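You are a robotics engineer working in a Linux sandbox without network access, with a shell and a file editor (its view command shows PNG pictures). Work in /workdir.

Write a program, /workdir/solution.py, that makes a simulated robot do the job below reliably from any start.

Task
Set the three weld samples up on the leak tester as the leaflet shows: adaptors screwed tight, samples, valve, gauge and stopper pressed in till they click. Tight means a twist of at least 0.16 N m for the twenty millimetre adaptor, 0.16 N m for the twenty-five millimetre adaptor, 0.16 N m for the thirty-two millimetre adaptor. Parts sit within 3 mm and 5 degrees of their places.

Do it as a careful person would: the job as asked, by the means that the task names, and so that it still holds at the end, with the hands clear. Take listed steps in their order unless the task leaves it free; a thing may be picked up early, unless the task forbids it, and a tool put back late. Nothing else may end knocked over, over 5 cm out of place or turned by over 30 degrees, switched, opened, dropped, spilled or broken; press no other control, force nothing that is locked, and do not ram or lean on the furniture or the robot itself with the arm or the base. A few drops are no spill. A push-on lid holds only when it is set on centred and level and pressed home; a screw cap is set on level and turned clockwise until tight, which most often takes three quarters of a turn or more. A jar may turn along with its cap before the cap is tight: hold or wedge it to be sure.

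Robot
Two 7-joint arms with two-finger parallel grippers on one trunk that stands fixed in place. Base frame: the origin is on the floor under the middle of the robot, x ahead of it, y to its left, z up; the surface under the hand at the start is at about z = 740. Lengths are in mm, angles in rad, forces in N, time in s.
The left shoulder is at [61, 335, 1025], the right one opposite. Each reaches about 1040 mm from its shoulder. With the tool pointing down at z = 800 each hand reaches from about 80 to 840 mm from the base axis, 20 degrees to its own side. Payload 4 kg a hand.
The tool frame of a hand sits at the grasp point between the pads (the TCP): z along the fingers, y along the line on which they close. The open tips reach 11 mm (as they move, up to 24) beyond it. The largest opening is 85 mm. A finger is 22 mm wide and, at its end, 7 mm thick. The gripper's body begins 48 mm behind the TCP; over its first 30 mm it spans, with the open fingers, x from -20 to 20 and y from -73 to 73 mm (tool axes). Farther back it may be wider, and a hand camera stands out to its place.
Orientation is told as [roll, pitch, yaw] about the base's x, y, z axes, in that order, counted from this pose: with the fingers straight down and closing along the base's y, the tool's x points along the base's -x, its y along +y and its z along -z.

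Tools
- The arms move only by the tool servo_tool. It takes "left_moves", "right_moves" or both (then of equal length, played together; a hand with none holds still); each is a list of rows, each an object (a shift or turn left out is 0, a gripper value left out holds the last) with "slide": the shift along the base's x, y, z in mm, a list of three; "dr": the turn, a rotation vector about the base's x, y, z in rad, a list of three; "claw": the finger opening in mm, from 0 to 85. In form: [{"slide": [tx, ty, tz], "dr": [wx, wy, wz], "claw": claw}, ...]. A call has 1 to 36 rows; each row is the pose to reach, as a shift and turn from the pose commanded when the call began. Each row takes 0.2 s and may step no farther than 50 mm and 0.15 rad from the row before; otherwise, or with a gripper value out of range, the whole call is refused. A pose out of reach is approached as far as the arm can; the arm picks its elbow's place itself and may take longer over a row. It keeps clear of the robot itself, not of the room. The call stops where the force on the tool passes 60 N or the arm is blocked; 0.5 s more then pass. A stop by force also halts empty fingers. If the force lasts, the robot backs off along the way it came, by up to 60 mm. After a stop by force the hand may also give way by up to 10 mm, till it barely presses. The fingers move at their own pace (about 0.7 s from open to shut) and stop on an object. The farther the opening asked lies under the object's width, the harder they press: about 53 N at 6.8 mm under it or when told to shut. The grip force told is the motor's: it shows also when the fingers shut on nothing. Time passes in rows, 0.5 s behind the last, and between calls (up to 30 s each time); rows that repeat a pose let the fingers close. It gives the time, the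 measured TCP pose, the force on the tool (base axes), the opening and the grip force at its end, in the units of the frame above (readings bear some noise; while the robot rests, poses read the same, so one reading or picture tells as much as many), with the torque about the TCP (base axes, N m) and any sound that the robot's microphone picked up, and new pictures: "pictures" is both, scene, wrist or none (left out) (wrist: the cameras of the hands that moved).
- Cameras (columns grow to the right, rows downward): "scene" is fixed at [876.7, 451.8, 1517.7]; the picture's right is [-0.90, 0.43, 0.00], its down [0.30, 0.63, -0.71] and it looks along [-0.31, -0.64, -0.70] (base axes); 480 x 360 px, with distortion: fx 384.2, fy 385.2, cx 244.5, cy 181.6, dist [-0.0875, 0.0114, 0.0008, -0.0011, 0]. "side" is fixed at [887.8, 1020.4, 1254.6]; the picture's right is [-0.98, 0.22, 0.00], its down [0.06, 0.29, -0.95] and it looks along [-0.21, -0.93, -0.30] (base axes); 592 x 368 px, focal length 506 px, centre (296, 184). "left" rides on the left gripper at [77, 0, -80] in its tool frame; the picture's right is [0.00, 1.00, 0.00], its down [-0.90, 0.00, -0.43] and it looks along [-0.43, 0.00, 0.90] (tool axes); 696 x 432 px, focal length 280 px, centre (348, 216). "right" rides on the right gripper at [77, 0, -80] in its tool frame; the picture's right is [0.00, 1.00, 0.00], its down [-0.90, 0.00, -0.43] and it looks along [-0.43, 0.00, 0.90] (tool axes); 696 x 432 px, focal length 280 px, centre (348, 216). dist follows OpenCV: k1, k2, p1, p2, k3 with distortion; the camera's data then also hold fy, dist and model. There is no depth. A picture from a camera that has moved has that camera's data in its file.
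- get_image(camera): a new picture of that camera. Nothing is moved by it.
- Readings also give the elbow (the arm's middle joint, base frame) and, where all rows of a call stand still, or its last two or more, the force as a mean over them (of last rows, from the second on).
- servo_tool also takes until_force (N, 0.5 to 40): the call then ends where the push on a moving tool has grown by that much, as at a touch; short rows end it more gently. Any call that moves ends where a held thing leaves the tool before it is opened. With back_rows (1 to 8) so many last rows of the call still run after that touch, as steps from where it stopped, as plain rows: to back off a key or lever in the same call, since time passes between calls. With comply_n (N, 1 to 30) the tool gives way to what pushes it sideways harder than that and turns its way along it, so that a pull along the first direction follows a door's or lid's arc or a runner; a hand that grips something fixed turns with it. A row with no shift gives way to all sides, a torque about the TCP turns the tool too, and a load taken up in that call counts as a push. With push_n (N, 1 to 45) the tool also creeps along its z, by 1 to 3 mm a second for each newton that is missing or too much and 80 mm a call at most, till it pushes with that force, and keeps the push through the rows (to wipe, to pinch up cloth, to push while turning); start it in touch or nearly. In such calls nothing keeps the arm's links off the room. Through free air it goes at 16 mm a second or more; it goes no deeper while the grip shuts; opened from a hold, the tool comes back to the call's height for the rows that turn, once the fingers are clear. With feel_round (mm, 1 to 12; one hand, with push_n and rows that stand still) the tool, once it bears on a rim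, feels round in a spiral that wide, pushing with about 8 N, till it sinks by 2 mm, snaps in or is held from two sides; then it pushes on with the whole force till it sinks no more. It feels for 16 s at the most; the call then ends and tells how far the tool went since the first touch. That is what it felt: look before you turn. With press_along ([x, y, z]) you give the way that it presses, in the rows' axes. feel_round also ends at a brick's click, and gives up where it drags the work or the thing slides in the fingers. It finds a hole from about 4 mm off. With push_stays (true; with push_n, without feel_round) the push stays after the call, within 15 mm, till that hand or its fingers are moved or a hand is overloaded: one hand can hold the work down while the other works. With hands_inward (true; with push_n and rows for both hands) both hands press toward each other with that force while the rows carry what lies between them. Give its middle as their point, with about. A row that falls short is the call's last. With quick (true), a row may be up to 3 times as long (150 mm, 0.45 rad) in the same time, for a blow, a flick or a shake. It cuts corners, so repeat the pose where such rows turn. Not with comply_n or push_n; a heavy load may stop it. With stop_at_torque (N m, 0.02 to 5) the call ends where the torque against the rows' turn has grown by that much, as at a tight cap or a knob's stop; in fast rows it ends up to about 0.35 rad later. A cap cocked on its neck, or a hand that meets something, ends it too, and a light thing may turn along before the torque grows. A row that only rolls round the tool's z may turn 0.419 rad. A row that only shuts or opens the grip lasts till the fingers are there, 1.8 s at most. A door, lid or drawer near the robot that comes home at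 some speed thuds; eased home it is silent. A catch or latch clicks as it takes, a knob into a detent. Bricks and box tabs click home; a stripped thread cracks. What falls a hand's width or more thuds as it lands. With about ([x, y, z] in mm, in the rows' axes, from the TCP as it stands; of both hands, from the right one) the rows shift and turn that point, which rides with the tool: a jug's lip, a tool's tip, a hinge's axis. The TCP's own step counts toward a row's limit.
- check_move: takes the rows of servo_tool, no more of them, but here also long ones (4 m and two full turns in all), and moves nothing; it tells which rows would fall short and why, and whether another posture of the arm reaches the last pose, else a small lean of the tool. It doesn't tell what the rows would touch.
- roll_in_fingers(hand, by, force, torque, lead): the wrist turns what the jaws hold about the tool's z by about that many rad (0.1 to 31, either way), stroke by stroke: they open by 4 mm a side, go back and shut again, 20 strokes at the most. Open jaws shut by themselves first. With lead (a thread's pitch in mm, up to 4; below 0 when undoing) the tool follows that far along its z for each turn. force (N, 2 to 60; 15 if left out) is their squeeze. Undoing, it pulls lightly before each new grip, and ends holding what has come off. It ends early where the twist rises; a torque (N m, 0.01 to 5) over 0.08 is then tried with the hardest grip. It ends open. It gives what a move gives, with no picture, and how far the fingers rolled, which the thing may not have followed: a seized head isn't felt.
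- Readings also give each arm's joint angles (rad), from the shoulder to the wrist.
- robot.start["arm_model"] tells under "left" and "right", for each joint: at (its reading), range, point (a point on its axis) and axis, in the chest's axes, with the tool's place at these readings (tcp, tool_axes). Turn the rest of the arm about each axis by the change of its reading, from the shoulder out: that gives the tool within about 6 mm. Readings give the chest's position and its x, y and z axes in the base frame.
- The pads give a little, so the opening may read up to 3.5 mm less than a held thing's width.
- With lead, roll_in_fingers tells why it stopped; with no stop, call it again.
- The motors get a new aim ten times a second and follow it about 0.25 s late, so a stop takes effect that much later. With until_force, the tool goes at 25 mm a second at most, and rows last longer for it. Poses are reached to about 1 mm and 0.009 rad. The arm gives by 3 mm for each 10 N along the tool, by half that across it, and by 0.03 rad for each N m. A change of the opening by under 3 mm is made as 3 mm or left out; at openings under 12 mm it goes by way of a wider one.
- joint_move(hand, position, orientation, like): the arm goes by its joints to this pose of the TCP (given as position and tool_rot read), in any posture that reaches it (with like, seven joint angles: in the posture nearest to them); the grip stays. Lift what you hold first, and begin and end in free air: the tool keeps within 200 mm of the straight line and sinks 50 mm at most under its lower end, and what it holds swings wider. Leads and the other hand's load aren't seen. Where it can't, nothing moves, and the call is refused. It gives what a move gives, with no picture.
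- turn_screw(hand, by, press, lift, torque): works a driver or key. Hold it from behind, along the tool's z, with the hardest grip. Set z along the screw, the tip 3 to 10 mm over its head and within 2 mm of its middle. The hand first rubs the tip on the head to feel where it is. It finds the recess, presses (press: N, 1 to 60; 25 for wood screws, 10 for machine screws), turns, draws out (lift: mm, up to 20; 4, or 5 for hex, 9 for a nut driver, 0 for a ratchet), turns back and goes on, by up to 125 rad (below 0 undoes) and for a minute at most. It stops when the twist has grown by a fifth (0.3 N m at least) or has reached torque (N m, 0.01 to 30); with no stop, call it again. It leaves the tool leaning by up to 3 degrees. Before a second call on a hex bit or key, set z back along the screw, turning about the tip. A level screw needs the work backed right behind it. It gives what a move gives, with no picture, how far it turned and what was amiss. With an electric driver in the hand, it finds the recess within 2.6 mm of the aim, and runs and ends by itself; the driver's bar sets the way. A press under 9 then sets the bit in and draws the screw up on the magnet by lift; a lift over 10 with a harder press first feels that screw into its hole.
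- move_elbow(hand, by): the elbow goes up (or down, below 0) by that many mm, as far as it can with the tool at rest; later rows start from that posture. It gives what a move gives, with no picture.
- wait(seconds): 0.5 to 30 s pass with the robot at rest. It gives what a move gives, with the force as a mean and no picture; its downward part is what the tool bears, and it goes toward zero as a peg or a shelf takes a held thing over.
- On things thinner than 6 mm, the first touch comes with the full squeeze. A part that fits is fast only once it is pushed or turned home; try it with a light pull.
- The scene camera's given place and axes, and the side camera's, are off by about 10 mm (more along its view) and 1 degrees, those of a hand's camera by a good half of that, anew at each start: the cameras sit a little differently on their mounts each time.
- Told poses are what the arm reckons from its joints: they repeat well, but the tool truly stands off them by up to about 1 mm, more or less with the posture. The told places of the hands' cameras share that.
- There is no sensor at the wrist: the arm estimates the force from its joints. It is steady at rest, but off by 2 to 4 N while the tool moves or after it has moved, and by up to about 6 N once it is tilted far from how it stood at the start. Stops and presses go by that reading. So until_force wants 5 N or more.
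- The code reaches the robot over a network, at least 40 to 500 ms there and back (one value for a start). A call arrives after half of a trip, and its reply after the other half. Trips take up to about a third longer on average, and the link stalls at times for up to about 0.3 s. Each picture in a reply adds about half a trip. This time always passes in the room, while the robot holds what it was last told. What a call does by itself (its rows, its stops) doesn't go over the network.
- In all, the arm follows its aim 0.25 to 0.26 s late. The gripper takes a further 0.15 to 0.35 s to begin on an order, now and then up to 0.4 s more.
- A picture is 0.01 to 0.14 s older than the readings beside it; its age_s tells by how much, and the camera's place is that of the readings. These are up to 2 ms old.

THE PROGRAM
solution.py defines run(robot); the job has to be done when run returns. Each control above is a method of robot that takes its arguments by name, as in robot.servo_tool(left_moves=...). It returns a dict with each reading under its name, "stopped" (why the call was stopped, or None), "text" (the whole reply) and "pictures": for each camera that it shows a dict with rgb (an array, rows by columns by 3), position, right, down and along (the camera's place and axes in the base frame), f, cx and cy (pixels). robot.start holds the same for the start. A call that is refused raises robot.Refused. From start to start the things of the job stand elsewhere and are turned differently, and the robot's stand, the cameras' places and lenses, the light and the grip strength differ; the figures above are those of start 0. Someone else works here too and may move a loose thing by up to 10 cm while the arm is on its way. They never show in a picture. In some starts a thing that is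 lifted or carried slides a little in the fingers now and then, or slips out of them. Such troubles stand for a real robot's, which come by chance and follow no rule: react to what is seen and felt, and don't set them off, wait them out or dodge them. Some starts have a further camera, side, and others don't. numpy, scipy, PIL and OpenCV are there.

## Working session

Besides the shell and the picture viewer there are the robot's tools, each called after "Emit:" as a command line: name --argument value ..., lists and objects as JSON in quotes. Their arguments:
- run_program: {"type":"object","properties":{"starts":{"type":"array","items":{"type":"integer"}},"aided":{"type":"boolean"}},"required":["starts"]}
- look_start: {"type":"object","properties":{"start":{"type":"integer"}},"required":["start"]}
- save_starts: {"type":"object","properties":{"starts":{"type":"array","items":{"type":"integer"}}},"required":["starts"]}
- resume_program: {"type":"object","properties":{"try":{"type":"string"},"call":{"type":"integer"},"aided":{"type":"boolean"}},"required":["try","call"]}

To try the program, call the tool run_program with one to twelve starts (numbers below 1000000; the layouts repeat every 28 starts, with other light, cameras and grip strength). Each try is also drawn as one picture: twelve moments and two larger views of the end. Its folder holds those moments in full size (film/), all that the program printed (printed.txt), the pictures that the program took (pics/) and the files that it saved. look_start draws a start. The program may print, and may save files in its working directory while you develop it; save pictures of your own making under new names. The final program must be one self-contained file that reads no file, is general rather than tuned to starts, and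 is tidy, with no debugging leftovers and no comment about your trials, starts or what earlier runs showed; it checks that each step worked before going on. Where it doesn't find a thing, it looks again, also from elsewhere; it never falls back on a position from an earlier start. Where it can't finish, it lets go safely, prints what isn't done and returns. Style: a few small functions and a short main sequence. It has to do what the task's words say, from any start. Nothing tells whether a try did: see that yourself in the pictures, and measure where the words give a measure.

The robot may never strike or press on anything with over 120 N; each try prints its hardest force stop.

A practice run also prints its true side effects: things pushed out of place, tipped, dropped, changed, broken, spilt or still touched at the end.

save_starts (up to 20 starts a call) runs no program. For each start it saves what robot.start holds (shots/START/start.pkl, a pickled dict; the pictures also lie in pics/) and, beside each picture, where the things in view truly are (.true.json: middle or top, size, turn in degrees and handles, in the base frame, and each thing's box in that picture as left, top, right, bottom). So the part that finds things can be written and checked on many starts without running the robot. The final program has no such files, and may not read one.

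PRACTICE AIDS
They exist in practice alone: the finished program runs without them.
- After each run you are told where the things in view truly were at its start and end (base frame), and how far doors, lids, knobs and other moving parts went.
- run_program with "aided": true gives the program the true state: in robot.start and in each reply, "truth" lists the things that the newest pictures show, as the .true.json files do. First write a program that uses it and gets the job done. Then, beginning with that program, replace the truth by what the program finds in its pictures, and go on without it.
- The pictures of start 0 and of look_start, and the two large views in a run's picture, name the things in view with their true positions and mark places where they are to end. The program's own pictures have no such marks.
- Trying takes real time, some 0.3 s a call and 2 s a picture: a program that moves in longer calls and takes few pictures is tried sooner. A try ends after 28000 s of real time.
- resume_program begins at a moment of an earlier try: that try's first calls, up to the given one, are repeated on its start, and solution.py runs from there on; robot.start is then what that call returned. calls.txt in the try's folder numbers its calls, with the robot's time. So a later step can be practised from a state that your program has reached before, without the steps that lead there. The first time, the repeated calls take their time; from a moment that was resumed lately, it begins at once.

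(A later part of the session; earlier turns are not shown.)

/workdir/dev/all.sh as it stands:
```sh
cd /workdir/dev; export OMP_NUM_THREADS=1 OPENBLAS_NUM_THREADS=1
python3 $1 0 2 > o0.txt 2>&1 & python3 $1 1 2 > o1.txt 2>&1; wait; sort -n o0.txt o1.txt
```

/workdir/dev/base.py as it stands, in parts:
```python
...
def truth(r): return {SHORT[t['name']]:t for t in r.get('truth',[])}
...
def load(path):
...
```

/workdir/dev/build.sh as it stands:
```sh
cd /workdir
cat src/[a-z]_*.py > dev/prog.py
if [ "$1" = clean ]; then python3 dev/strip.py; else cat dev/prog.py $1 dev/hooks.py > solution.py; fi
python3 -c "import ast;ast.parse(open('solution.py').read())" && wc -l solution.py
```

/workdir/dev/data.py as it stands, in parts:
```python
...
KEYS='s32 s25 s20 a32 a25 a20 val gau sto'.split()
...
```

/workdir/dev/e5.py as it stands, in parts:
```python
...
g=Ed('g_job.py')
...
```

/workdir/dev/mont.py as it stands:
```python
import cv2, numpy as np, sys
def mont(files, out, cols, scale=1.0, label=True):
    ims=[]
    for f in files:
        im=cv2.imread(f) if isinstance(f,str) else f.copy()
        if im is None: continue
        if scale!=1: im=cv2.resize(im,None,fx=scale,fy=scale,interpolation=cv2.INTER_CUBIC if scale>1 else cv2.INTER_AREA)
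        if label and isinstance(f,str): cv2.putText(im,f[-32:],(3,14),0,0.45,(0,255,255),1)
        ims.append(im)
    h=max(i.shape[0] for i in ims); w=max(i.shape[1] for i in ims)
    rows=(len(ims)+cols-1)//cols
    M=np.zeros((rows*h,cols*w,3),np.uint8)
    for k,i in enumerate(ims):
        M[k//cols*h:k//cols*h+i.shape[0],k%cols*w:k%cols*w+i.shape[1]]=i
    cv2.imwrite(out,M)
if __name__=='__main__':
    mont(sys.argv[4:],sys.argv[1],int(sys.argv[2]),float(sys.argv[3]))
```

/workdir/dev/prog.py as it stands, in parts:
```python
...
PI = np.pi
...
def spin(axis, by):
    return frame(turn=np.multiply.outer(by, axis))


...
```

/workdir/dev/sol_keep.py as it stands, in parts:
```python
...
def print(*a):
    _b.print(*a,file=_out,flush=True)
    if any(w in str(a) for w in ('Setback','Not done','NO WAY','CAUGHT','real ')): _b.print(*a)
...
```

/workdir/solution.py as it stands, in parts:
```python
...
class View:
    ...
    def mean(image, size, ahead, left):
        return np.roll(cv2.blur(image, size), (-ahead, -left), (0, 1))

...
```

```bash
cd /workdir/dev; cat > t64.py <<'E'
from data import *
import glob
for d in sorted(glob.glob('/workdir/runs/0*')):
    if not os.path.exists(d+'/log.pkl'): continue
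    try: L=load(d+'/log.pkl')
    except Exception as e: continue
    if 'truth' not in L[0][2]: continue
    for k,(n,kw,r) in enumerate(L):
        if k and 'left the tool' in (r['stopped'] or '') and k+3<len(L):
            h='left' if 'left_moves' in kw else 'right'
            p0=L[k-1][2]; tp=np.array(p0[h+'_position']); T0=truth(p0); T1=truth(r); T2=truth(L[min(k+6,len(L)-1)][2])
            key=min([x for x in KEYS if x in T0],key=lambda x:norm(np.array(T0[x]['centre'])-tp))
            R=Rotation.from_euler('xyz',r[h+'_tool_rot']).as_matrix()@spin(Y,PI)[:3,:3]
            pos=np.array(r[h+'_position']); g=lambda T:np.array(T.get(key,{}).get('centre',[np.nan]*3))
            print(d[-13:],r['t'],key,'gap',p0[h+'_finger_gap'],r[h+'_finger_gap'],'hand',pos.round(),'fz',R[:,2],'now',(g(T1)-pos*[1,1,0]).round(),'end',(g(T2)-pos*[1,1,0]).round(),'d %.0f'%norm((g(T2)-pos)[:2]),r['stopped'][11:17])
E
python3 t64.py
```

```text
s/015_start18 334.4 a32 gap 44.8 44.5 hand [607. -64. 809.] fz [-0.    0.01 -1.  ] now [ -2.   4. 790.] end [ -2.   4. 790.] d 5 row 3 
ns/019_start1 1166.2 val gap 29.6 23.2 hand [688. -26. 901.] fz [ 0.69 -0.7  -0.21] now [ 10. -15. 891.] end [ -61. -146.  755.] d 158 row 4 
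s/019_start10 82.1 a25 gap 38.3 29.2 hand [454.   2. 839.] fz [-0.  0. -1.] now [-91. -12. 756.] end [-91. -12. 756.] d 92 row 12
s/019_start10 552.1 a25 gap 38.9 31.3 hand [ 383. -299.  841.] fz [ 0.    0.7  -0.71] now [ -4. -11. 760.] end [ -4. -11. 760.] d 12 row 4 
s/019_start16 79.1 a25 gap 38.7 30.8 hand [434. 170. 840.] fz [ 0. -0. -1.] now [ -5.  13. 756.] end [ -5.  13. 756.] d 14 row 4 
s/019_start25 306.3 a20 gap 34.0 26.0 hand [ 564. -166.  870.] fz [ 0.09 -0.09 -0.99] now [-134.   19.  757.] end [-137.   17.  756.] d 138 row 6 
s/019_start25 814.6 gau gap 49.5 41.5 hand [671.  72. 989.] fz [-0. -0. -1.] now [-304.   -4.  767.] end [-306.  -21.  755.] d 307 row 5 
s/019_start25 892.8 gau gap 50.0 42.0 hand [390.  45. 948.] fz [-0.57  0.14 -0.81] now [ 14.  -2. 755.] end [ 14.  -2. 755.] d 14 row 5 
ns/020_start1 1878.3 s20 gap 16.8 15.9 hand [704. -36. 898.] fz [ 0.13  0.05 -0.99] now [ -8.  -4. 830.] end [ -8.  -4. 830.] d 9 row 1 
s/020_start11 761.6 s25 gap 20.7 19.9 hand [632.  40. 911.] fz [-0.01  0.01 -1.  ] now [  2.  -1. 838.] end [  2.  -1. 837.] d 2 row 1 
s/020_start11 1246.8 s25 gap 24.2 14.0 hand [632.  39. 911.] fz [-0.01  0.01 -1.  ] now [ -1.  -0. 838.] end [  1.  -0. 837.] d 1 row 1 
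s/020_start11 1336.7 s25 gap 21.1 19.9 hand [632.  40. 910.] fz [-0.01  0.01 -1.  ] now [ -0.  -0. 838.] end [  1.  -1. 837.] d 1 row 1 
s/020_start11 1437.0 s25 gap 21.1 23.0 hand [632.  40. 910.] fz [-0.01  0.01 -1.  ] now [  0.  -2. 838.] end [  1.  -1. 837.] d 2 row 1 
s/020_start11 1522.2 s25 gap 21.1 20.3 hand [632.  40. 910.] fz [-0.01  0.01 -1.  ] now [  0.   0. 838.] end [  1.  -1. 837.] d 1 row 1 
s/020_start11 1717.5 s25 gap 22.2 21.4 hand [632.  40. 910.] fz [-0.01  0.   -1.  ] now [  0.  -1. 838.] end [  1.  -1. 837.] d 2 row 1 
s/020_start17 998.7 s32 gap 29.6 30.4 hand [418. 434. 912.] fz [-0.    0.01 -1.  ] now [  2.   1. 833.] end [  2.   1. 833.] d 2 row 1 
s/020_start17 1474.8 sto gap 16.8 16.0 hand [417. 435. 943.] fz [-0.   -0.01 -1.  ] now [  3.  -0. 887.] end [  3.  -0. 887.] d 3 row 1 
s/020_start19 840.3 s32 gap 28.8 30.4 hand [568. 334. 911.] fz [-0.01  0.01 -1.  ] now [  2.   1. 833.] end [  2.   1. 833.] d 2 row 1 
ns/020_start2 1097.9 s32 gap 28.8 31.3 hand [ 620. -117.  907.] fz [ 0.   -0.01 -1.  ] now [  0.   2. 833.] end [  0.   2. 833.] d 2 row 1 
ns/020_start4 958.3 s32 gap 41.2 30.0 hand [540.   8. 992.] fz [ 0.12  0.57 -0.81] now [  4.  19. 795.] end [ 32.  -7. 760.] d 33 row 7 
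ns/020_start4 1139.0 s32 gap 29.5 31.2 hand [ 624. -114.  904.] fz [ 0.28 -0.06 -0.96] now [ -4.  -1. 833.] end [ -4.  -1. 833.] d 4 row 1 
ns/020_start5 1102.5 s32 gap 28.8 30.0 hand [567. -24. 905.] fz [-0.01  0.   -1.  ] now [  2.  -1. 835.] end [  2.  -1. 834.] d 2 row 1 
ns/020_start5 1316.9 s32 gap 28.8 30.0 hand [568. -23. 906.] fz [-0.02  0.   -1.  ] now [  2.  -2. 834.] end [  2.  -2. 834.] d 3 row 1 
ns/020_start5 1413.9 s32 gap 28.8 30.0 hand [569. -24. 906.] fz [-0.01  0.   -1.  ] now [  0.  -1. 834.] end [  0.  -1. 834.] d 1 row 1 
ns/020_start5 1723.2 s32 gap 28.8 27.2 hand [568. -23. 905.] fz [-0.01  0.   -1.  ] now [  2.  -2. 835.] end [  2.  -2. 834.] d 3 row 1 
ns/020_start5 1918.2 s32 gap 28.8 30.0 hand [567. -23. 904.] fz [-0.02  0.01 -1.  ] now [  3.  -2. 835.] end [  2.  -2. 834.] d 3 row 1 
ns/020_start5 2021.9 s32 gap 28.8 30.0 hand [568. -24. 904.] fz [-0.01  0.   -1.  ] now [  1.  -1. 834.] end [  1.  -1. 834.] d 2 row 1 
ns/020_start5 2218.5 s32 gap 28.4 30.0 hand [568. -25. 906.] fz [-0.01  0.01 -1.  ] now [  1.  -0. 834.] end [  1.  -0. 834.] d 1 row 1 
ns/022_start1 660.8 s25 gap 23.2 22.4 hand [ 637. -106.  910.] fz [ 0.29 -0.06 -0.95] now [ -4.   3. 836.] end [ -4.   3. 836.] d 5 row 1 
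ns/022_start1 1087.2 val gap 18.0 18.0 hand [704. -40. 980.] fz [ 0.31 -0.05 -0.95] now [ -4.   1. 893.] end [ -4.   1. 893.] d 4 row 1 
ns/022_start1 1165.0 val gap 18.8 17.2 hand [701. -41. 965.] fz [ 0.29 -0.05 -0.96] now [ -1.   4. 894.] end [  1.   7. 894.] d 7 row 1 
s/022_start11 1142.2 s25 gap 25.0 20.7 hand [634.  39. 932.] fz [ 0.    0.01 -1.  ] now [ -1.  -0. 838.] end [ -1.  -0. 836.] d 1 row 1 
s/022_start11 1147.5 s25 gap 21.4 19.9 hand [633.  39. 920.] fz [ 0. -0. -1.] now [  0.   0. 836.] end [  0.   0. 836.] d 0 row 1 
s/022_start11 1203.1 s32 gap 30.0 28.1 hand [570. -25. 926.] fz [ 0.  0. -1.] now [ -1.  -0. 834.] end [ -1.  -0. 833.] d 1 row 1 
s/022_start11 1209.0 s32 gap 21.8 26.9 hand [570. -25. 914.] fz [ 0.  0. -1.] now [ -1.  -0. 833.] end [ -1.  -0. 833.] d 1 row 1 
s/022_start11 1270.7 s20 gap 16.4 15.2 hand [702. 105. 904.] fz [ 0.14  0.05 -0.99] now [ -6.  -3. 830.] end [ -6.  -3. 830.] d 6 row 1 
s/022_start11 1590.6 val gap 16.8 19.1 hand [711. 103. 957.] fz [ 0.18 -0.03 -0.98] now [-11.  -1. 893.] end [-11.  -2. 893.] d 11 row 1 
s/022_start11 1599.2 val gap 34.3 19.1 hand [705. 101. 949.] fz [ 0.15 -0.02 -0.99] now [ -5.   0. 893.] end [ -5.   0. 893.] d 5 row 1 
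s/022_start11 1785.7 val gap 17.6 19.1 hand [704. 100. 952.] fz [ 0.15 -0.02 -0.99] now [ -6.   2. 891.] end [ -6.   2. 890.] d 6 row 1 
s/022_start11 1847.9 sto gap 21.1 20.3 hand [569. -24. 944.] fz [ 0.   -0.01 -1.  ] now [ -0.  -1. 887.] end [ -0.  -1. 887.] d 1 row 1 
s/022_start14 379.8 a20 gap 33.9 26.0 hand [365. 317. 870.] fz [-0.1  -0.04 -0.99] now [-68. -65. 759.] end [-72. -67. 756.] d 98 row 12
s/022_start14 685.3 s25 gap 22.7 21.3 hand [420. 375. 940.] fz [ 0.  0. -1.] now [  0.  -0. 836.] end [  0.  -0. 836.] d 0 row 1 
s/022_start14 941.5 gau gap 50.1 42.0 hand [356.  51. 937.] fz [ 0.31 -0.17 -0.93] now [ -7.   2. 755.] end [ -7.   2. 755.] d 7 row 4 
s/022_start15 753.1 s20 gap 16.3 18.0 hand [520.  65. 924.] fz [-0.  0. -1.] now [ -0.   0. 830.] end [ -0.   0. 830.] d 0 row 1 
s/022_start15 946.4 val gap 16.8 19.2 hand [520.  65. 970.] fz [ 0. -0. -1.] now [  0.   0. 889.] end [  0.   0. 889.] d 0 row 1 
s/022_start24 500.5 gau gap 34.0 25.2 hand [572.  97. 841.] fz [ 0.17 -0.27 -0.95] now [ 30. -26. 755.] end [ 28. -27. 755.] d 39 row 5 
s/022_start24 743.5 s32 gap 29.6 28.5 hand [470. 286. 934.] fz [ 0. -0. -1.] now [ -0.  -1. 833.] end [ -0.  -1. 833.] d 1 row 1 
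s/022_start24 1095.5 val gap 18.1 18.5 hand [471. 466. 973.] fz [-0. -0. -1.] now [ -1.  -1. 889.] end [ -1.  -1. 889.] d 1 row 1 
ns/022_start4 886.4 s32 gap 31.2 28.0 hand [ 624. -114.  920.] fz [ 0.29 -0.05 -0.96] now [ -4.  -1. 833.] end [ -4.  -1. 833.] d 4 row 1 
ns/022_start5 1018.3 s25 gap 21.6 23.2 hand [634.  40. 932.] fz [-0.  0. -1.] now [ -1.  -0. 836.] end [ -1.  -0. 836.] d 1 row 1 
ns/022_start5 1099.5 s32 gap 28.4 30.4 hand [570. -24. 925.] fz [-0. -0. -1.] now [ -1.  -1. 834.] end [ -1.  -1. 833.] d 1 row 1 
ns/022_start5 1105.9 s32 gap 30.0 27.6 hand [570. -25. 914.] fz [ 0.  0. -1.] now [ -1.  -0. 833.] end [ -1.  -0. 833.] d 1 row 1 
ns/022_start5 1167.7 s20 gap 17.6 19.2 hand [705. 105. 918.] fz [ 0.14  0.05 -0.99] now [ -8.  -3. 830.] end [ -8.  -3. 830.] d 8 row 1 
ns/022_start7 561.8 s25 gap 34.0 24.8 hand [585.   1. 940.] fz [-0.11  0.16 -0.98] now [-24.  29. 756.] end [-23.  30. 756.] d 38 row 5 
ns/022_start7 805.3 s32 gap 29.6 31.2 hand [609. -57. 923.] fz [ 0.13  0.07 -0.99] now [ -4.  -3. 833.] end [ -4.  -3. 833.] d 5 row 1 
ns/022_start7 1045.1 val gap 30.0 22.0 hand [ 599. -171.  914.] fz [ 0.02 -0.   -1.  ] now [  3.   2. 755.] end [  3.   2. 755.] d 3 row 4 
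ns/022_start7 1236.8 sto gap 9.2 20.0 hand [610. -61. 944.] fz [ 0.15 -0.02 -0.99] now [ -2.   0. 891.] end [ -2.   0. 891.] d 2 row 1 
s/025_start30 805.8 s20 gap 16.6 19.2 hand [615.  67. 908.] fz [-0. -0. -1.] now [  5.  -2. 832.] end [  5.  -3. 831.] d 6 row 1 
s/025_start31 678.0 s25 gap 34.0 25.2 hand [522. 130. 911.] fz [ 0.25  0.17 -0.95] now [ -4.  28. 756.] end [ -6.  28. 756.] d 29 row 4 
s/025_start31 861.9 s32 gap 29.6 31.1 hand [566. -23. 924.] fz [ 0.    0.01 -1.  ] now [  3.  -2. 833.] end [  3.  -2. 833.] d 3 row 1 
s/025_start34 87.3 a25 gap 38.8 28.4 hand [472.  27. 841.] fz [-0.  0. -1.] now [ -0.   2. 756.] end [ -0.   2. 756.] d 2 row 4 
s/025_start34 551.8 s25 gap 22.4 23.1 hand [517. -27. 928.] fz [-0.  0. -1.] now [  3.   2. 836.] end [  3.   2. 836.] d 4 row 1 
s/025_start34 757.6 s32 gap 29.2 29.9 hand [ 519. -116.  933.] fz [ 0.  0. -1.] now [  1.   1. 833.] end [  1.   1. 833.] d 1 row 1 
s/025_start34 884.4 s20 gap 20.7 17.7 hand [517.  68. 917.] fz [-0. -0. -1.] now [  3.  -3. 830.] end [  3.  -3. 830.] d 4 row 1 
s/025_start36 280.2 a20 gap 34.0 23.6 hand [415.  67. 870.] fz [-0.    0.01 -1.  ] now [  8.   1. 756.] end [  8.   1. 756.] d 8 row 5 
s/025_start36 346.5 a20 gap 33.6 26.4 hand [422.  68. 870.] fz [ 0. -0. -1.] now [  6.  -1. 756.] end [  6.  -1. 756.] d 6 row 4 
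s/025_start36 669.4 s25 gap 24.0 24.0 hand [631.  42. 928.] fz [ 0. -0. -1.] now [  2.  -3. 836.] end [  2.  -3. 836.] d 3 row 1 
s/025_start36 727.6 s32 gap 29.5 27.6 hand [569. -22. 922.] fz [-0.  0. -1.] now [  0.  -4. 833.] end [  0.  -4. 833.] d 4 row 1 
s/025_start36 859.3 gau gap 49.9 42.0 hand [ 331. -130.  928.] fz [ 0.1  -0.01 -0.99] now [ -1.  -5. 755.] end [ -1.  -5. 755.] d 5 row 4 
s/025_start36 1107.3 sto gap 20.8 17.6 hand [568. -24. 952.] fz [-0.  0. -1.] now [  1.  -1. 887.] end [  1.  -1. 887.] d 1 row 1 
s/025_start37 640.2 s25 gap 22.0 22.9 hand [418. 423. 939.] fz [ 0. -0. -1.] now [  2.   2. 836.] end [  2.   2. 836.] d 3 row 1 
s/025_start38 477.6 s25 gap 22.0 20.9 hand [469.  30. 935.] fz [ 0.  0. -1.] now [  1.  -5. 836.] end [  1.  -5. 836.] d 5 row 1 
s/025_start44 494.7 s25 gap 22.3 21.2 hand [516. 328. 936.] fz [-0.   -0.01 -1.  ] now [  4.  -3. 836.] end [  4.  -3. 836.] d 4 row 1 
s/025_start44 570.4 s32 gap 28.4 27.2 hand [516. 237. 924.] fz [ 0.01  0.   -1.  ] now [  4.  -2. 833.] end [  4.  -2. 833.] d 4 row 1 
s/025_start45 791.2 s32 gap 29.2 31.2 hand [416. 435. 937.] fz [ 0.01 -0.   -1.  ] now [  4.  -0. 833.] end [  4.  -0. 833.] d 4 row 1 
s/025_start48 747.2 s32 gap 29.2 30.4 hand [ 522. -116.  930.] fz [-0. -0. -1.] now [ -2.   1. 833.] end [ -2.   1. 833.] d 2 row 1 
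s/025_start48 817.5 s20 gap 16.7 18.0 hand [518.  68. 924.] fz [-0.  0. -1.] now [  2.  -3. 830.] end [  2.  -3. 830.] d 3 row 1 
s/026_start32 827.0 s25 gap 33.8 25.9 hand [682. 115. 921.] fz [-0.07 -0.43 -0.9 ] now [ 18. -23. 756.] end [ 21. -24. 756.] d 32 row 4 
s/026_start32 959.4 s25 gap 21.6 23.0 hand [621. -22. 921.] fz [ 0.15 -0.03 -0.99] now [ -1.  -3. 836.] end [ -1.  -3. 836.] d 3 row 1 
s/026_start32 1072.7 s20 gap 19.1 21.2 hand [615.  68. 911.] fz [ 0. -0. -1.] now [  5.  -3. 830.] end [  5.  -3. 830.] d 6 row 1 
s/026_start32 1252.7 val gap 18.0 17.3 hand [617.  66. 963.] fz [ 0. -0. -1.] now [  3.  -1. 889.] end [  3.  -1. 889.] d 3 row 1 
s/026_start33 750.6 s25 gap 21.6 23.1 hand [629.  41. 930.] fz [ 0. -0. -1.] now [  4.  -2. 836.] end [  4.  -2. 836.] d 4 row 1 
s/026_start33 1144.2 sto gap 17.2 19.2 hand [569. -26. 959.] fz [-0.  0. -1.] now [  0.   1. 887.] end [  0.   1. 887.] d 1 row 1 
s/026_start35 585.4 s25 gap 20.0 23.2 hand [676.  -2. 954.] fz [ 0.18 -0.07 -0.98] now [ -8.   5. 837.] end [ -8.   5. 837.] d 10 row 1 
s/026_start35 614.9 s25 gap 26.4 22.7 hand [671.   6. 916.] fz [ 0.14 -0.03 -0.99] now [ -3.  -3. 836.] end [ -3.  -3. 836.] d 4 row 1 
s/026_start35 683.0 s32 gap 30.4 30.1 hand [606. -54. 915.] fz [ 0.13  0.07 -0.99] now [ -1.  -6. 833.] end [ -1.  -6. 833.] d 6 row 1 
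s/026_start35 745.6 s20 gap 18.4 17.9 hand [735.  62. 907.] fz [ 0.33 -0.1  -0.94] now [ -3.   5. 832.] end [ -2.   7. 831.] d 7 row 1 
s/026_start35 764.7 s20 gap 19.5 17.3 hand [733.  59. 898.] fz [ 0.3  -0.07 -0.95] now [ -1.   8. 831.] end [  0.   7. 832.] d 7 row 6 
s/026_start35 1200.5 sto gap 31.7 22.1 hand [522. -43. 990.] fz [ 0.02  0.04 -1.  ] now [ 17.  96. 760.] end [ 17.  96. 760.] d 98 row 4 
s/026_start35 1298.2 sto gap 20.0 19.2 hand [612. -63. 930.] fz [ 0.17 -0.03 -0.99] now [ -8.   3. 884.] end [ -8.   3. 884.] d 8 row 4 
s/026_start35 1330.9 sto gap 16.3 19.2 hand [612. -63. 930.] fz [ 0.17 -0.03 -0.99] now [ -8.   3. 884.] end [ -8.   3. 884.] d 8 row 1 
s/026_start35 1364.8 sto gap 17.3 20.0 hand [612. -63. 930.] fz [ 0.18 -0.05 -0.98] now [ -7.   3. 884.] end [ -7.   3. 884.] d 8 row 1 
s/026_start35 1476.8 sto gap 19.5 18.9 hand [604. -65. 936.] fz [ 0.09 -0.12 -0.99] now [  0.   5. 884.] end [  1.   5. 884.] d 5 row 1 
s/026_start35 1496.2 sto gap 17.3 19.5 hand [608. -68. 930.] fz [ 0.1  -0.12 -0.99] now [ -3.   8. 884.] end [ -3.   8. 884.] d 9 row 7 
s/026_start35 1790.0 sto gap 20.0 16.0 hand [604. -69. 930.] fz [ 0.01 -0.15 -0.99] now [  0.   8. 884.] end [  0.   8. 884.] d 8 row 4 
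s/026_start35 1824.5 sto gap 16.0 19.2 hand [605. -69. 965.] fz [ 0.01 -0.17 -0.99] now [ -0.   9. 884.] end [ -0.   8. 883.] d 8 row 1 
s/026_start35 1856.1 sto gap 16.3 19.2 hand [605. -69. 930.] fz [ 0.04 -0.18 -0.98] now [ -1.   9. 884.] end [ -1.   9. 884.] d 9 row 1 
s/026_start35 1970.7 sto gap 17.9 19.2 hand [602. -67. 935.] fz [ 0.1  -0.12 -0.99] now [  2.   7. 884.] end [  2.   7. 884.] d 8 row 1 
s/026_start35 2037.0 sto gap 17.6 17.6 hand [610. -68. 967.] fz [ 0.13 -0.14 -0.98] now [ -5.   8. 884.] end [ -5.   8. 884.] d 9 row 1 
s/026_start35 2140.5 sto gap 17.9 20.0 hand [610. -63. 938.] fz [ 0.15  0.03 -0.99] now [ -6.   2. 884.] end [ -5.   2. 884.] d 5 row 1 
s/026_start35 2171.9 sto gap 16.3 19.5 hand [612. -62. 930.] fz [ 0.18  0.01 -0.98] now [ -7.   2. 884.] end [ -7.   2. 884.] d 8 row 1 
s/026_start35 2204.7 sto gap 17.3 18.4 hand [613. -59. 930.] fz [ 0.18  0.   -0.98] now [ -8.  -1. 884.] end [ -8.  -1. 884.] d 8 row 1 
s/026_start35 2317.2 sto gap 17.6 18.4 hand [604. -58. 935.] fz [ 0.12  0.08 -0.99] now [ -0.  -2. 884.] end [  0.  -3. 883.] d 3 row 1 
s/026_start35 2349.9 sto gap 16.3 19.2 hand [611. -58. 965.] fz [ 0.15  0.06 -0.99] now [ -7.  -4. 884.] end [ -6.  -4. 883.] d 7 row 1 
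s/026_start35 2383.4 sto gap 16.3 19.5 hand [611. -58. 965.] fz [ 0.15  0.06 -0.99] now [ -6.  -3. 884.] end [ -6.  -3. 884.] d 7 row 1 
s/026_start35 2503.6 sto gap 19.2 18.9 hand [598. -64. 940.] fz [ 0.  0. -1.] now [  6.   4. 884.] end [  6.   4. 884.] d 8 row 1 
s/026_start35 2537.0 sto gap 25.6 18.9 hand [598. -64. 935.] fz [ 0.  0. -1.] now [  6.   4. 884.] end [  8.   4. 883.] d 8 row 1 
s/026_start35 2566.6 sto gap 18.9 19.5 hand [601. -62. 929.] fz [ 0.04  0.05 -1.  ] now [  4.   2. 884.] end [  4.   2. 884.] d 4 row 6 
s/026_start35 2697.0 sto gap 21.6 19.2 hand [605. -67. 940.] fz [-0.  0. -1.] now [  0.   7. 884.] end [  0.   7. 884.] d 7 row 1 
s/026_start35 2729.2 sto gap 18.9 19.5 hand [602. -73. 934.] fz [ 0.  0. -1.] now [  2.  12. 884.] end [  3.  13. 884.] d 13 row 1 
s/026_start35 2761.8 sto gap 18.9 17.9 hand [595. -62. 932.] fz [-0. -0. -1.] now [  9.   2. 884.] end [  9.   2. 884.] d 9 row 1 
s/026_start35 2843.7 sto gap 18.4 20.0 hand [603. -65. 941.] fz [-0.  0. -1.] now [  1.   5. 884.] end [  2.   5. 884.] d 5 row 1 
s/026_start35 2856.2 sto gap 16.8 19.5 hand [607. -61. 928.] fz [-0. -0. -1.] now [ -2.   1. 884.] end [ -3.   1. 884.] d 3 row 15
s/026_start35 2872.3 sto gap 16.8 19.5 hand [604. -62. 961.] fz [ 0.05  0.01 -1.  ] now [ -0.   2. 884.] end [  1.   2. 883.] d 3 row 1 
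s/026_start35 2906.2 sto gap 16.0 19.2 hand [605. -62. 964.] fz [ 0.04  0.03 -1.  ] now [ -0.   2. 884.] end [ -0.   2. 884.] d 2 row 1 
s/026_start35 3184.6 sto gap 17.9 16.8 hand [601. -63. 940.] fz [-0. -0. -1.] now [  3.   3. 884.] end [  4.   3. 884.] d 5 row 1 
s/026_start35 3533.0 sto gap 19.5 18.9 hand [602. -64. 938.] fz [ 0. -0. -1.] now [  3.   3. 884.] end [  3.   4. 884.] d 5 row 1 
s/026_start35 3597.3 sto gap 17.3 16.3 hand [600. -66. 934.] fz [-0.  0. -1.] now [  4.   5. 884.] end [  4.   5. 884.] d 6 row 1 
s/026_start35 3916.5 sto gap 16.8 19.2 hand [608. -60. 930.] fz [ 0.16  0.26 -0.95] now [ -4.  -2. 884.] end [ -4.  -2. 884.] d 4 row 7 
s/026_start35 4009.0 sto gap 17.9 16.0 hand [601. -64. 941.] fz [ 0.18 -0.24 -0.95] now [  3.   4. 884.] end [  4.   4. 884.] d 6 row 1 
s/026_start35 4041.9 sto gap 17.6 18.9 hand [600. -67. 937.] fz [ 0.19 -0.23 -0.95] now [  4.   6. 884.] end [  5.   7. 884.] d 8 row 1 
s/026_start35 4183.5 sto gap 17.3 18.4 hand [602. -59. 941.] fz [ 0.01 -0.01 -1.  ] now [  2.  -1. 884.] end [  4.  -1. 884.] d 4 row 1 
s/026_start35 4216.3 sto gap 17.9 16.8 hand [598. -63. 936.] fz [ 0.  0. -1.] now [  6.   3. 884.] end [  7.   3. 884.] d 7 row 1 
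s/026_start35 4228.9 sto gap 17.9 20.0 hand [607. -60. 928.] fz [-0.  0. -1.] now [ -2.   0. 884.] end [ -3.   0. 884.] d 3 row 14
s/026_start35 4244.6 sto gap 16.0 19.2 hand [605. -62. 962.] fz [ 0.05  0.03 -1.  ] now [ -0.   2. 884.] end [ -0.   2. 884.] d 2 row 1 
s/026_start35 4336.7 sto gap 17.9 19.2 hand [601. -63. 938.] fz [-0.  0. -1.] now [  3.   2. 884.] end [  4.   3. 884.] d 5 row 1 
s/026_start35 4355.3 sto gap 17.3 20.0 hand [605. -62. 928.] fz [ 0.  0. -1.] now [ -0.   2. 884.] end [ -0.   2. 884.] d 2 row 5 
s/026_start35 4390.9 sto gap 18.4 18.9 hand [601. -60. 933.] fz [-0.01 -0.   -1.  ] now [  4.  -0. 884.] end [  4.  -0. 884.] d 4 row 1 
s/026_start35 4504.1 sto gap 17.9 20.0 hand [602. -61. 940.] fz [-0.01  0.01 -1.  ] now [  2.   1. 884.] end [  3.   1. 884.] d 3 row 1 
s/026_start35 4536.7 sto gap 17.6 16.0 hand [595. -68. 933.] fz [ 0.  0. -1.] now [  9.   7. 884.] end [ 10.   8. 884.] d 13 row 1 
s/026_start35 4571.3 sto gap 16.3 19.2 hand [605. -59. 964.] fz [ 0.05  0.01 -1.  ] now [  0.  -1. 884.] end [  0.  -1. 884.] d 1 row 1 
s/026_start39 692.0 s25 gap 25.2 20.9 hand [629.  39. 930.] fz [ 0. -0. -1.] now [  4.   0. 836.] end [  4.   0. 836.] d 4 row 1 
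s/026_start39 748.8 s32 gap 29.3 31.3 hand [566. -24. 929.] fz [-0.  0. -1.] now [  2.  -1. 833.] end [  2.  -1. 833.] d 3 row 1 
s/026_start40 699.3 s32 gap 33.3 27.6 hand [ 616. -132.  905.] fz [ 0.15 -0.1  -0.98] now [-10.   2. 835.] end [-11.   0. 834.] d 11 row 2 
s/026_start40 737.5 s32 gap 30.0 30.3 hand [ 609. -146.  934.] fz [ 0.17 -0.13 -0.98] now [ -5.  14. 834.] end [ -4.  14. 833.] d 15 row 1 
s/026_start42 591.2 s25 gap 22.0 23.2 hand [418. 372. 940.] fz [ 0. -0. -1.] now [  2.   3. 836.] end [  2.   3. 836.] d 4 row 1 
s/026_start42 663.7 s32 gap 29.5 30.8 hand [418. 282. 927.] fz [-0. -0. -1.] now [  2.   3. 833.] end [  2.   3. 833.] d 4 row 1 
s/026_start43 603.1 s25 gap 21.6 23.1 hand [516. -21. 922.] fz [ 0. -0. -1.] now [  4.  -4. 836.] end [  4.  -4. 836.] d 5 row 1 
s/026_start43 662.9 s32 gap 28.8 30.9 hand [ 518. -113.  923.] fz [ 0.    0.01 -1.  ] now [  2.  -2. 833.] end [  2.  -2. 833.] d 3 row 1 
s/026_start47 1034.6 s32 gap 28.4 29.9 hand [569. 335. 926.] fz [-0.   -0.01 -1.  ] now [  1.   0. 833.] end [  1.   0. 833.] d 1 row 1 
s/026_start47 1162.6 gau gap 50.0 42.0 hand [492. 259. 925.] fz [ 0.1  -0.02 -0.99] now [ -2.  -3. 755.] end [ -2.  -3. 755.] d 4 row 4 
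s/026_start47 1360.3 val gap 16.8 19.6 hand [570. 515. 978.] fz [ 0. -0. -1.] now [ -0.  -0. 890.] end [ -0.  -0. 890.] d 0 row 1 
s/026_start49 670.4 s32 gap 41.1 33.3 hand [377. 544. 989.] fz [ 0.1  -0.02 -0.99] now [-100.    9.  760.] end [-111.   35.  760.] d 116 row 14
s/026_start84 80.0 a25 gap 38.9 30.8 hand [ 432. -173.  841.] fz [ 0.  0. -1.] now [ -5.   4. 756.] end [ -5.   4. 756.] d 7 row 4 
s/028_start35 1297.9 sto gap 17.3 18.9 hand [610. -60. 936.] fz [ 0.14 -0.03 -0.99] now [ -6.   0. 884.] end [ -6.   0. 884.] d 6 row 1 
/030_start112 665.5 s25 gap 22.1 20.0 hand [ 627. -175.  924.] fz [ 0. -0. -1.] now [  6.   2. 836.] end [  6.   2. 836.] d 6 row 1 
/030_start112 735.4 s32 gap 28.8 27.6 hand [ 565. -237.  931.] fz [-0.  0. -1.] now [  4.   0. 833.] end [  4.   0. 833.] d 4 row 1 
/030_start112 793.7 s20 gap 16.3 17.9 hand [ 694. -108.  906.] fz [ 0.13  0.05 -0.99] now [  3.  -2. 830.] end [  3.  -2. 830.] d 3 row 1 
/030_start112 909.9 val gap 20.7 18.9 hand [ 697. -106.  961.] fz [ 0.14  0.06 -0.99] now [ -1.  -4. 889.] end [ -1.  -4. 889.] d 4 row 1 
/030_start140 770.5 s25 gap 22.3 23.9 hand [ 628. -172.  925.] fz [-0.  0. -1.] now [  4.  -1. 836.] end [  4.  -1. 836.] d 5 row 1 
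/030_start140 827.5 s32 gap 29.1 30.4 hand [ 565. -240.  924.] fz [ 0.  0. -1.] now [  4.   2. 833.] end [  4.   2. 833.] d 5 row 1 
s/030_start50 811.6 gau gap 50.0 42.1 hand [ 430. -125.  926.] fz [ 0.42 -0.41 -0.81] now [ -5.  -8. 755.] end [ -5.  -8. 755.] d 10 row 4 
s/030_start51 635.4 s32 gap 42.5 26.5 hand [564. -24. 923.] fz [-0. -0. -1.] now [  5.  -0. 833.] end [  5.  -0. 833.] d 5 row 1 
s/030_start52 850.2 s32 gap 29.7 28.0 hand [467. 285. 933.] fz [ 0. -0. -1.] now [  3.   0. 833.] end [  3.   0. 833.] d 3 row 1 
s/030_start53 847.5 s32 gap 29.5 28.0 hand [602.  12. 925.] fz [ 0.   -0.01 -1.  ] now [  2.  -1. 833.] end [  2.  -1. 833.] d 3 row 1 
s/030_start53 1115.2 val gap 18.1 20.0 hand [733. 139. 952.] fz [ 0.14 -0.05 -0.99] now [ -1.  -1. 889.] end [ -1.  -1. 889.] d 2 row 1 
s/030_start54 617.5 s25 gap 20.8 19.5 hand [630.  43. 922.] fz [-0. -0. -1.] now [  4.  -4. 836.] end [  4.  -4. 836.] d 5 row 1 
s/030_start54 692.0 s32 gap 29.5 30.0 hand [565. -21. 920.] fz [ 0.  0. -1.] now [  4.  -4. 833.] end [  4.  -4. 833.] d 5 row 1 
s/030_start55 533.2 s25 gap 33.6 26.4 hand [338. 707. 939.] fz [-0.03  0.13 -0.99] now [ -4.   8. 789.] end [ -4.   8. 788.] d 9 row 5 
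s/030_start55 727.0 s32 gap 28.4 30.0 hand [468. 286. 927.] fz [-0. -0. -1.] now [  2.  -2. 833.] end [  2.  -2. 833.] d 3 row 1 
s/030_start55 782.7 s20 gap 16.8 17.6 hand [463. 467. 917.] fz [-0.  0. -1.] now [  7.  -2. 830.] end [  7.  -2. 830.] d 7 row 1 
s/030_start55 961.6 val gap 16.8 18.8 hand [468. 465. 969.] fz [-0. -0. -1.] now [  2.   0. 889.] end [  2.   0. 889.] d 2 row 1 
s/030_start58 672.4 s25 gap 22.6 22.6 hand [619. -25. 920.] fz [ 0.14 -0.02 -0.99] now [  1.  -0. 836.] end [  1.  -0. 836.] d 1 row 1 
s/030_start59 708.8 s25 gap 22.4 21.1 hand [629.  43. 928.] fz [ 0.  0. -1.] now [  4.  -4. 836.] end [  4.  -4. 836.] d 6 row 1 
s/030_start60 1080.8 val gap 18.5 17.2 hand [618.  65. 969.] fz [ 0. -0. -1.] now [  2.  -0. 890.] end [  2.  -0. 890.] d 2 row 1 
s/030_start73 811.3 s32 gap 29.1 30.4 hand [418. 435. 929.] fz [-0.  0. -1.] now [  2.   0. 833.] end [  2.   0. 833.] d 3 row 1 
033_start1007 586.5 s25 gap 33.6 22.5 hand [352. 628. 940.] fz [-0.09  0.42 -0.9 ] now [-10.  53. 795.] end [-43. 208.  16.] d 213 row 6 
033_start1007 981.0 s32 gap 40.5 29.1 hand [337. 324. 798.] fz [-0.19  0.2  -0.96] now [-30. -67. 760.] end [ -12. -128.  760.] d 128 row 11
033_start1007 1402.7 s32 gap 29.7 31.2 hand [469. 285. 920.] fz [ 0.26  0.15 -0.96] now [  1.  -0. 833.] end [  1.  -0. 833.] d 1 row 1 
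033_start1007 1470.4 s20 gap 16.8 15.9 hand [466. 465. 922.] fz [ 0.  0. -1.] now [  4.   0. 830.] end [  4.   0. 830.] d 4 row 1 
033_start1015 777.7 s32 gap 29.2 28.1 hand [607. -53. 915.] fz [ 0.13  0.08 -0.99] now [ -2.  -7. 833.] end [ -2.  -7. 833.] d 8 row 1 
033_start2016 717.0 s25 gap 22.1 23.3 hand [ 630. -174.  930.] fz [ 0. -0. -1.] now [  3.   1. 836.] end [  3.   1. 836.] d 3 row 1 
033_start2016 790.6 s32 gap 29.5 27.6 hand [ 564. -241.  917.] fz [-0. -0. -1.] now [  6.   4. 833.] end [  6.   4. 833.] d 7 row 1 
033_start2018 846.7 s25 gap 21.2 19.9 hand [621. -21. 922.] fz [ 0.13  0.08 -0.99] now [ -1.  -4. 836.] end [ -1.  -4. 836.] d 4 row 1 
033_start2018 917.1 s32 gap 34.0 27.5 hand [ 616. -115.  912.] fz [ 0.3  -0.05 -0.95] now [  4.  -0. 833.] end [  4.  -0. 833.] d 4 row 1 
033_start2018 1194.3 val gap 17.6 18.9 hand [624.  64. 961.] fz [ 0.11  0.09 -0.99] now [ -4.   1. 889.] end [ -4.   1. 889.] d 4 row 1 
033_start2021 837.0 s25 gap 33.5 24.2 hand [450.  88. 940.] fz [-0.07  0.01 -1.  ] now [-27.  38. 756.] end [ 442. -108.   16.] d 456 row 5 
033_start2024 513.6 s25 gap 21.8 19.8 hand [629.  42. 918.] fz [-0. -0. -1.] now [  4.  -3. 836.] end [  4.  -3. 836.] d 5 row 1 
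033_start2026 570.2 s32 gap 29.7 30.9 hand [467. -64. 916.] fz [-0.01  0.   -1.  ] now [  3.  -1. 833.] end [  3.  -1. 833.] d 4 row 1 
033_start2026 978.9 val gap 17.7 20.1 hand [470. 119. 971.] fz [-0.  0. -1.] now [ -0.  -4. 889.] end [ -0.  -4. 889.] d 4 row 1 
033_start2028 590.9 s25 gap 21.9 23.6 hand [665. -68. 927.] fz [-0.   -0.01 -1.  ] now [  3.   2. 836.] end [  3.   2. 836.] d 3 row 1 
033_start2032 554.8 s32 gap 29.9 29.6 hand [516. 232. 893.] fz [-0.   -0.03 -1.  ] now [  4.   3. 833.] end [  4.   3. 833.] d 5 row 7 
033_start2036 701.4 s32 gap 29.2 29.2 hand [ 516. -112.  920.] fz [-0. -0. -1.] now [  4.  -3. 833.] end [  4.  -3. 833.] d 5 row 1 
033_start2039 682.2 s32 gap 28.4 30.4 hand [568. -24. 931.] fz [-0.  0. -1.] now [  1.  -1. 833.] end [  1.  -1. 833.] d 1 row 1 
040_start3003 756.3 s32 gap 29.9 31.3 hand [608. -54. 922.] fz [ 0.13  0.07 -0.99] now [ -3.  -6. 833.] end [ -3.  -6. 833.] d 7 row 1 
040_start3012 508.9 s25 gap 22.4 21.1 hand [513. 326. 930.] fz [ 0.  0. -1.] now [  7.  -1. 836.] end [  7.  -1. 836.] d 7 row 1 
040_start3013 680.0 s25 gap 34.0 26.0 hand [563. 821. 845.] fz [ 0.26  0.09 -0.96] now [ 54. 128. 600.] end [-357.  689.   16.] d 776 row 4 
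040_start3013 924.4 s32 gap 40.7 33.1 hand [262. 749. 842.] fz [ 0.43  0.13 -0.89] now [ -1.  44. 768.] end [ -1.  44. 768.] d 44 row 9 
040_start3013 1317.6 s20 gap 17.7 17.9 hand [416. 614. 915.] fz [ 0.  0. -1.] now [  4.   1. 830.] end [  4.   1. 830.] d 4 row 1 
040_start3014 867.1 s25 gap 26.4 20.7 hand [669.   3. 916.] fz [ 0.15 -0.02 -0.99] now [ -1.  -0. 836.] end [ -1.  -0. 836.] d 1 row 1 
040_start3015 719.7 s32 gap 29.0 30.4 hand [568. 333. 932.] fz [ 0. -0. -1.] now [  2.   2. 833.] end [  2.   2. 833.] d 3 row 1 
040_start3015 784.1 s20 gap 17.1 17.8 hand [565. 512. 914.] fz [-0.  0. -1.] now [  5.   3. 830.] end [  5.   3. 830.] d 6 row 1 
040_start3015 857.5 gau gap 50.0 42.0 hand [490. 255. 915.] fz [ 0.1  -0.02 -0.99] now [  5.   1. 755.] end [  5.   1. 755.] d 5 row 4 
040_start3019 630.9 s32 gap 29.6 27.2 hand [564. -21. 911.] fz [ 0.  0. -1.] now [  6.  -4. 833.] end [  6.  -4. 833.] d 7 row 1 
040_start3019 940.4 val gap 29.9 22.1 hand [ 524.  -47. 1070.] fz [ 0.13 -0.61 -0.78] now [-186.    3.  779.] end [-208.  133.   29.] d 247 row 17
040_start3024 779.2 s25 gap 22.0 23.2 hand [ 627. -175.  921.] fz [ 0. -0. -1.] now [  6.   2. 836.] end [  6.   2. 836.] d 6 row 1 
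040_start3024 862.1 s32 gap 29.2 30.0 hand [ 566. -240.  923.] fz [-0.  0. -1.] now [  3.   3. 833.] end [  3.   3. 833.] d 4 row 1 
040_start3025 581.1 s25 gap 33.6 25.6 hand [732. 215. 811.] fz [ 0.29 -0.35 -0.89] now [ 19. -30. 756.] end [ 19. -30. 756.] d 35 row 7 
040_start3025 762.0 s32 gap 29.3 31.2 hand [ 564. -169.  918.] fz [-0. -0. -1.] now [  5.   3. 833.] end [  5.   3. 833.] d 6 row 1 
040_start3025 1069.1 sto gap 31.6 20.0 hand [438. -70. 819.] fz [ 0.  0. -1.] now [ -2.   0. 760.] end [ -2.   0. 760.] d 2 row 4 
040_start3027 750.1 s32 gap 28.3 30.0 hand [567. -24. 930.] fz [-0.  0. -1.] now [  2.  -1. 833.] end [  2.  -1. 833.] d 2 row 1 
```

```bash
cd /workdir; cp solution.py /tmp/keep_sol.py; sh dev/build.sh >/dev/null; cp dev/clean_2.py solution.py; cd dev; time sh all.sh t62.py > t62_base.txt; cat > t65.py <<'E'
import sys,re,numpy as np,collections
for f in sys.argv[1:]:
    G=collections.defaultdict(list)
    for l in open(f):
        m=re.match(r'(\d+) (\w+) (\w+) (\w+) (\w+) rows (\d+) edge0 (\S+) edge@low>50 (\S+) safe (\S+) maxlow (\S+) room (\S+)',l)
        if m: G['s' if m[2][0]=='s' and m[2]!='sto' else 'a' if m[2][0]=='a' else 't'].append((float(m[9]),float(m[10]),float(m[11]),int(m[6]),m[4]!='ok'))
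    print(f)
    for k,v in sorted(G.items()):
        v=np.array(v); print(' ',k,len(v),'safe pct',np.percentile(v[:,0],[0,5,10,25,50]).round(),'maxlow',np.percentile(v[:,1],[50,75,90,100]).round(),'room min',v[:,2].min(),'rows',v[:,3].mean().round(),'fail',v[:,4].sum())
E
python3 t65.py t62_base.txt; grep "^17 " t62_base.txt
```

```text
t62_base.txt
  a 86 safe pct [-27.  -6.  -5.  16.  48.] maxlow [ 71. 100. 101. 131.] room min 15.0 rows 22.0 fail 0.0
  s 92 safe pct [-74. -15.   5.  36.  58.] maxlow [ 98. 165. 174. 222.] room min 10.0 rows 26.0 fail 0.0
  t 110 safe pct [-154. -137. -100.  -86.  -59.] maxlow [216. 221. 299. 305.] room min 15.0 rows 29.0 fail 0.0
17 a20 fit ok up rows 51 edge0 106 edge@low>50 106 safe 57 maxlow 70 room 24 0.0s
17 a25 fit ok up rows 15 edge0 59 edge@low>50 59 safe 9 maxlow 70 room 27 0.0s
17 a32 fit ok up rows 20 edge0 133 edge@low>50 133 safe 87 maxlow 66 room 22 0.0s
17 gau clr ok up rows 12 edge0 163 edge@low>50 75 safe 29 maxlow 66 room 24 0.0s
17 gau fit ok up rows 37 edge0 75 edge@low>50 75 safe -79 maxlow 220 room 40 0.0s
17 s20 fit ok SKIM rows 35 edge0 203 edge@low>50 203 safe 147 maxlow 97 room 20 0.1s
17 s25 fit ok SKIM rows 24 edge0 59 edge@low>50 59 safe -5 maxlow 105 room 21 0.1s
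17 s32 fit ok SKIM rows 23 edge0 277 edge@low>50 225 safe 137 maxlow 179 room 18 0.1s
17 sto fit ok up rows 18 edge0 58 edge@low>50 58 safe -82 maxlow 200 room 38 0.0s
17 val clr ok up rows 28 edge0 71 edge@low>50 59 safe 21 maxlow 69 room 24 0.0s
17 val fit ok up rows 25 edge0 76 edge@low>50 76 safe -77 maxlow 219 room 40 0.0s
real	1m48.955s
user	3m17.982s
sys	0m3.762s
```

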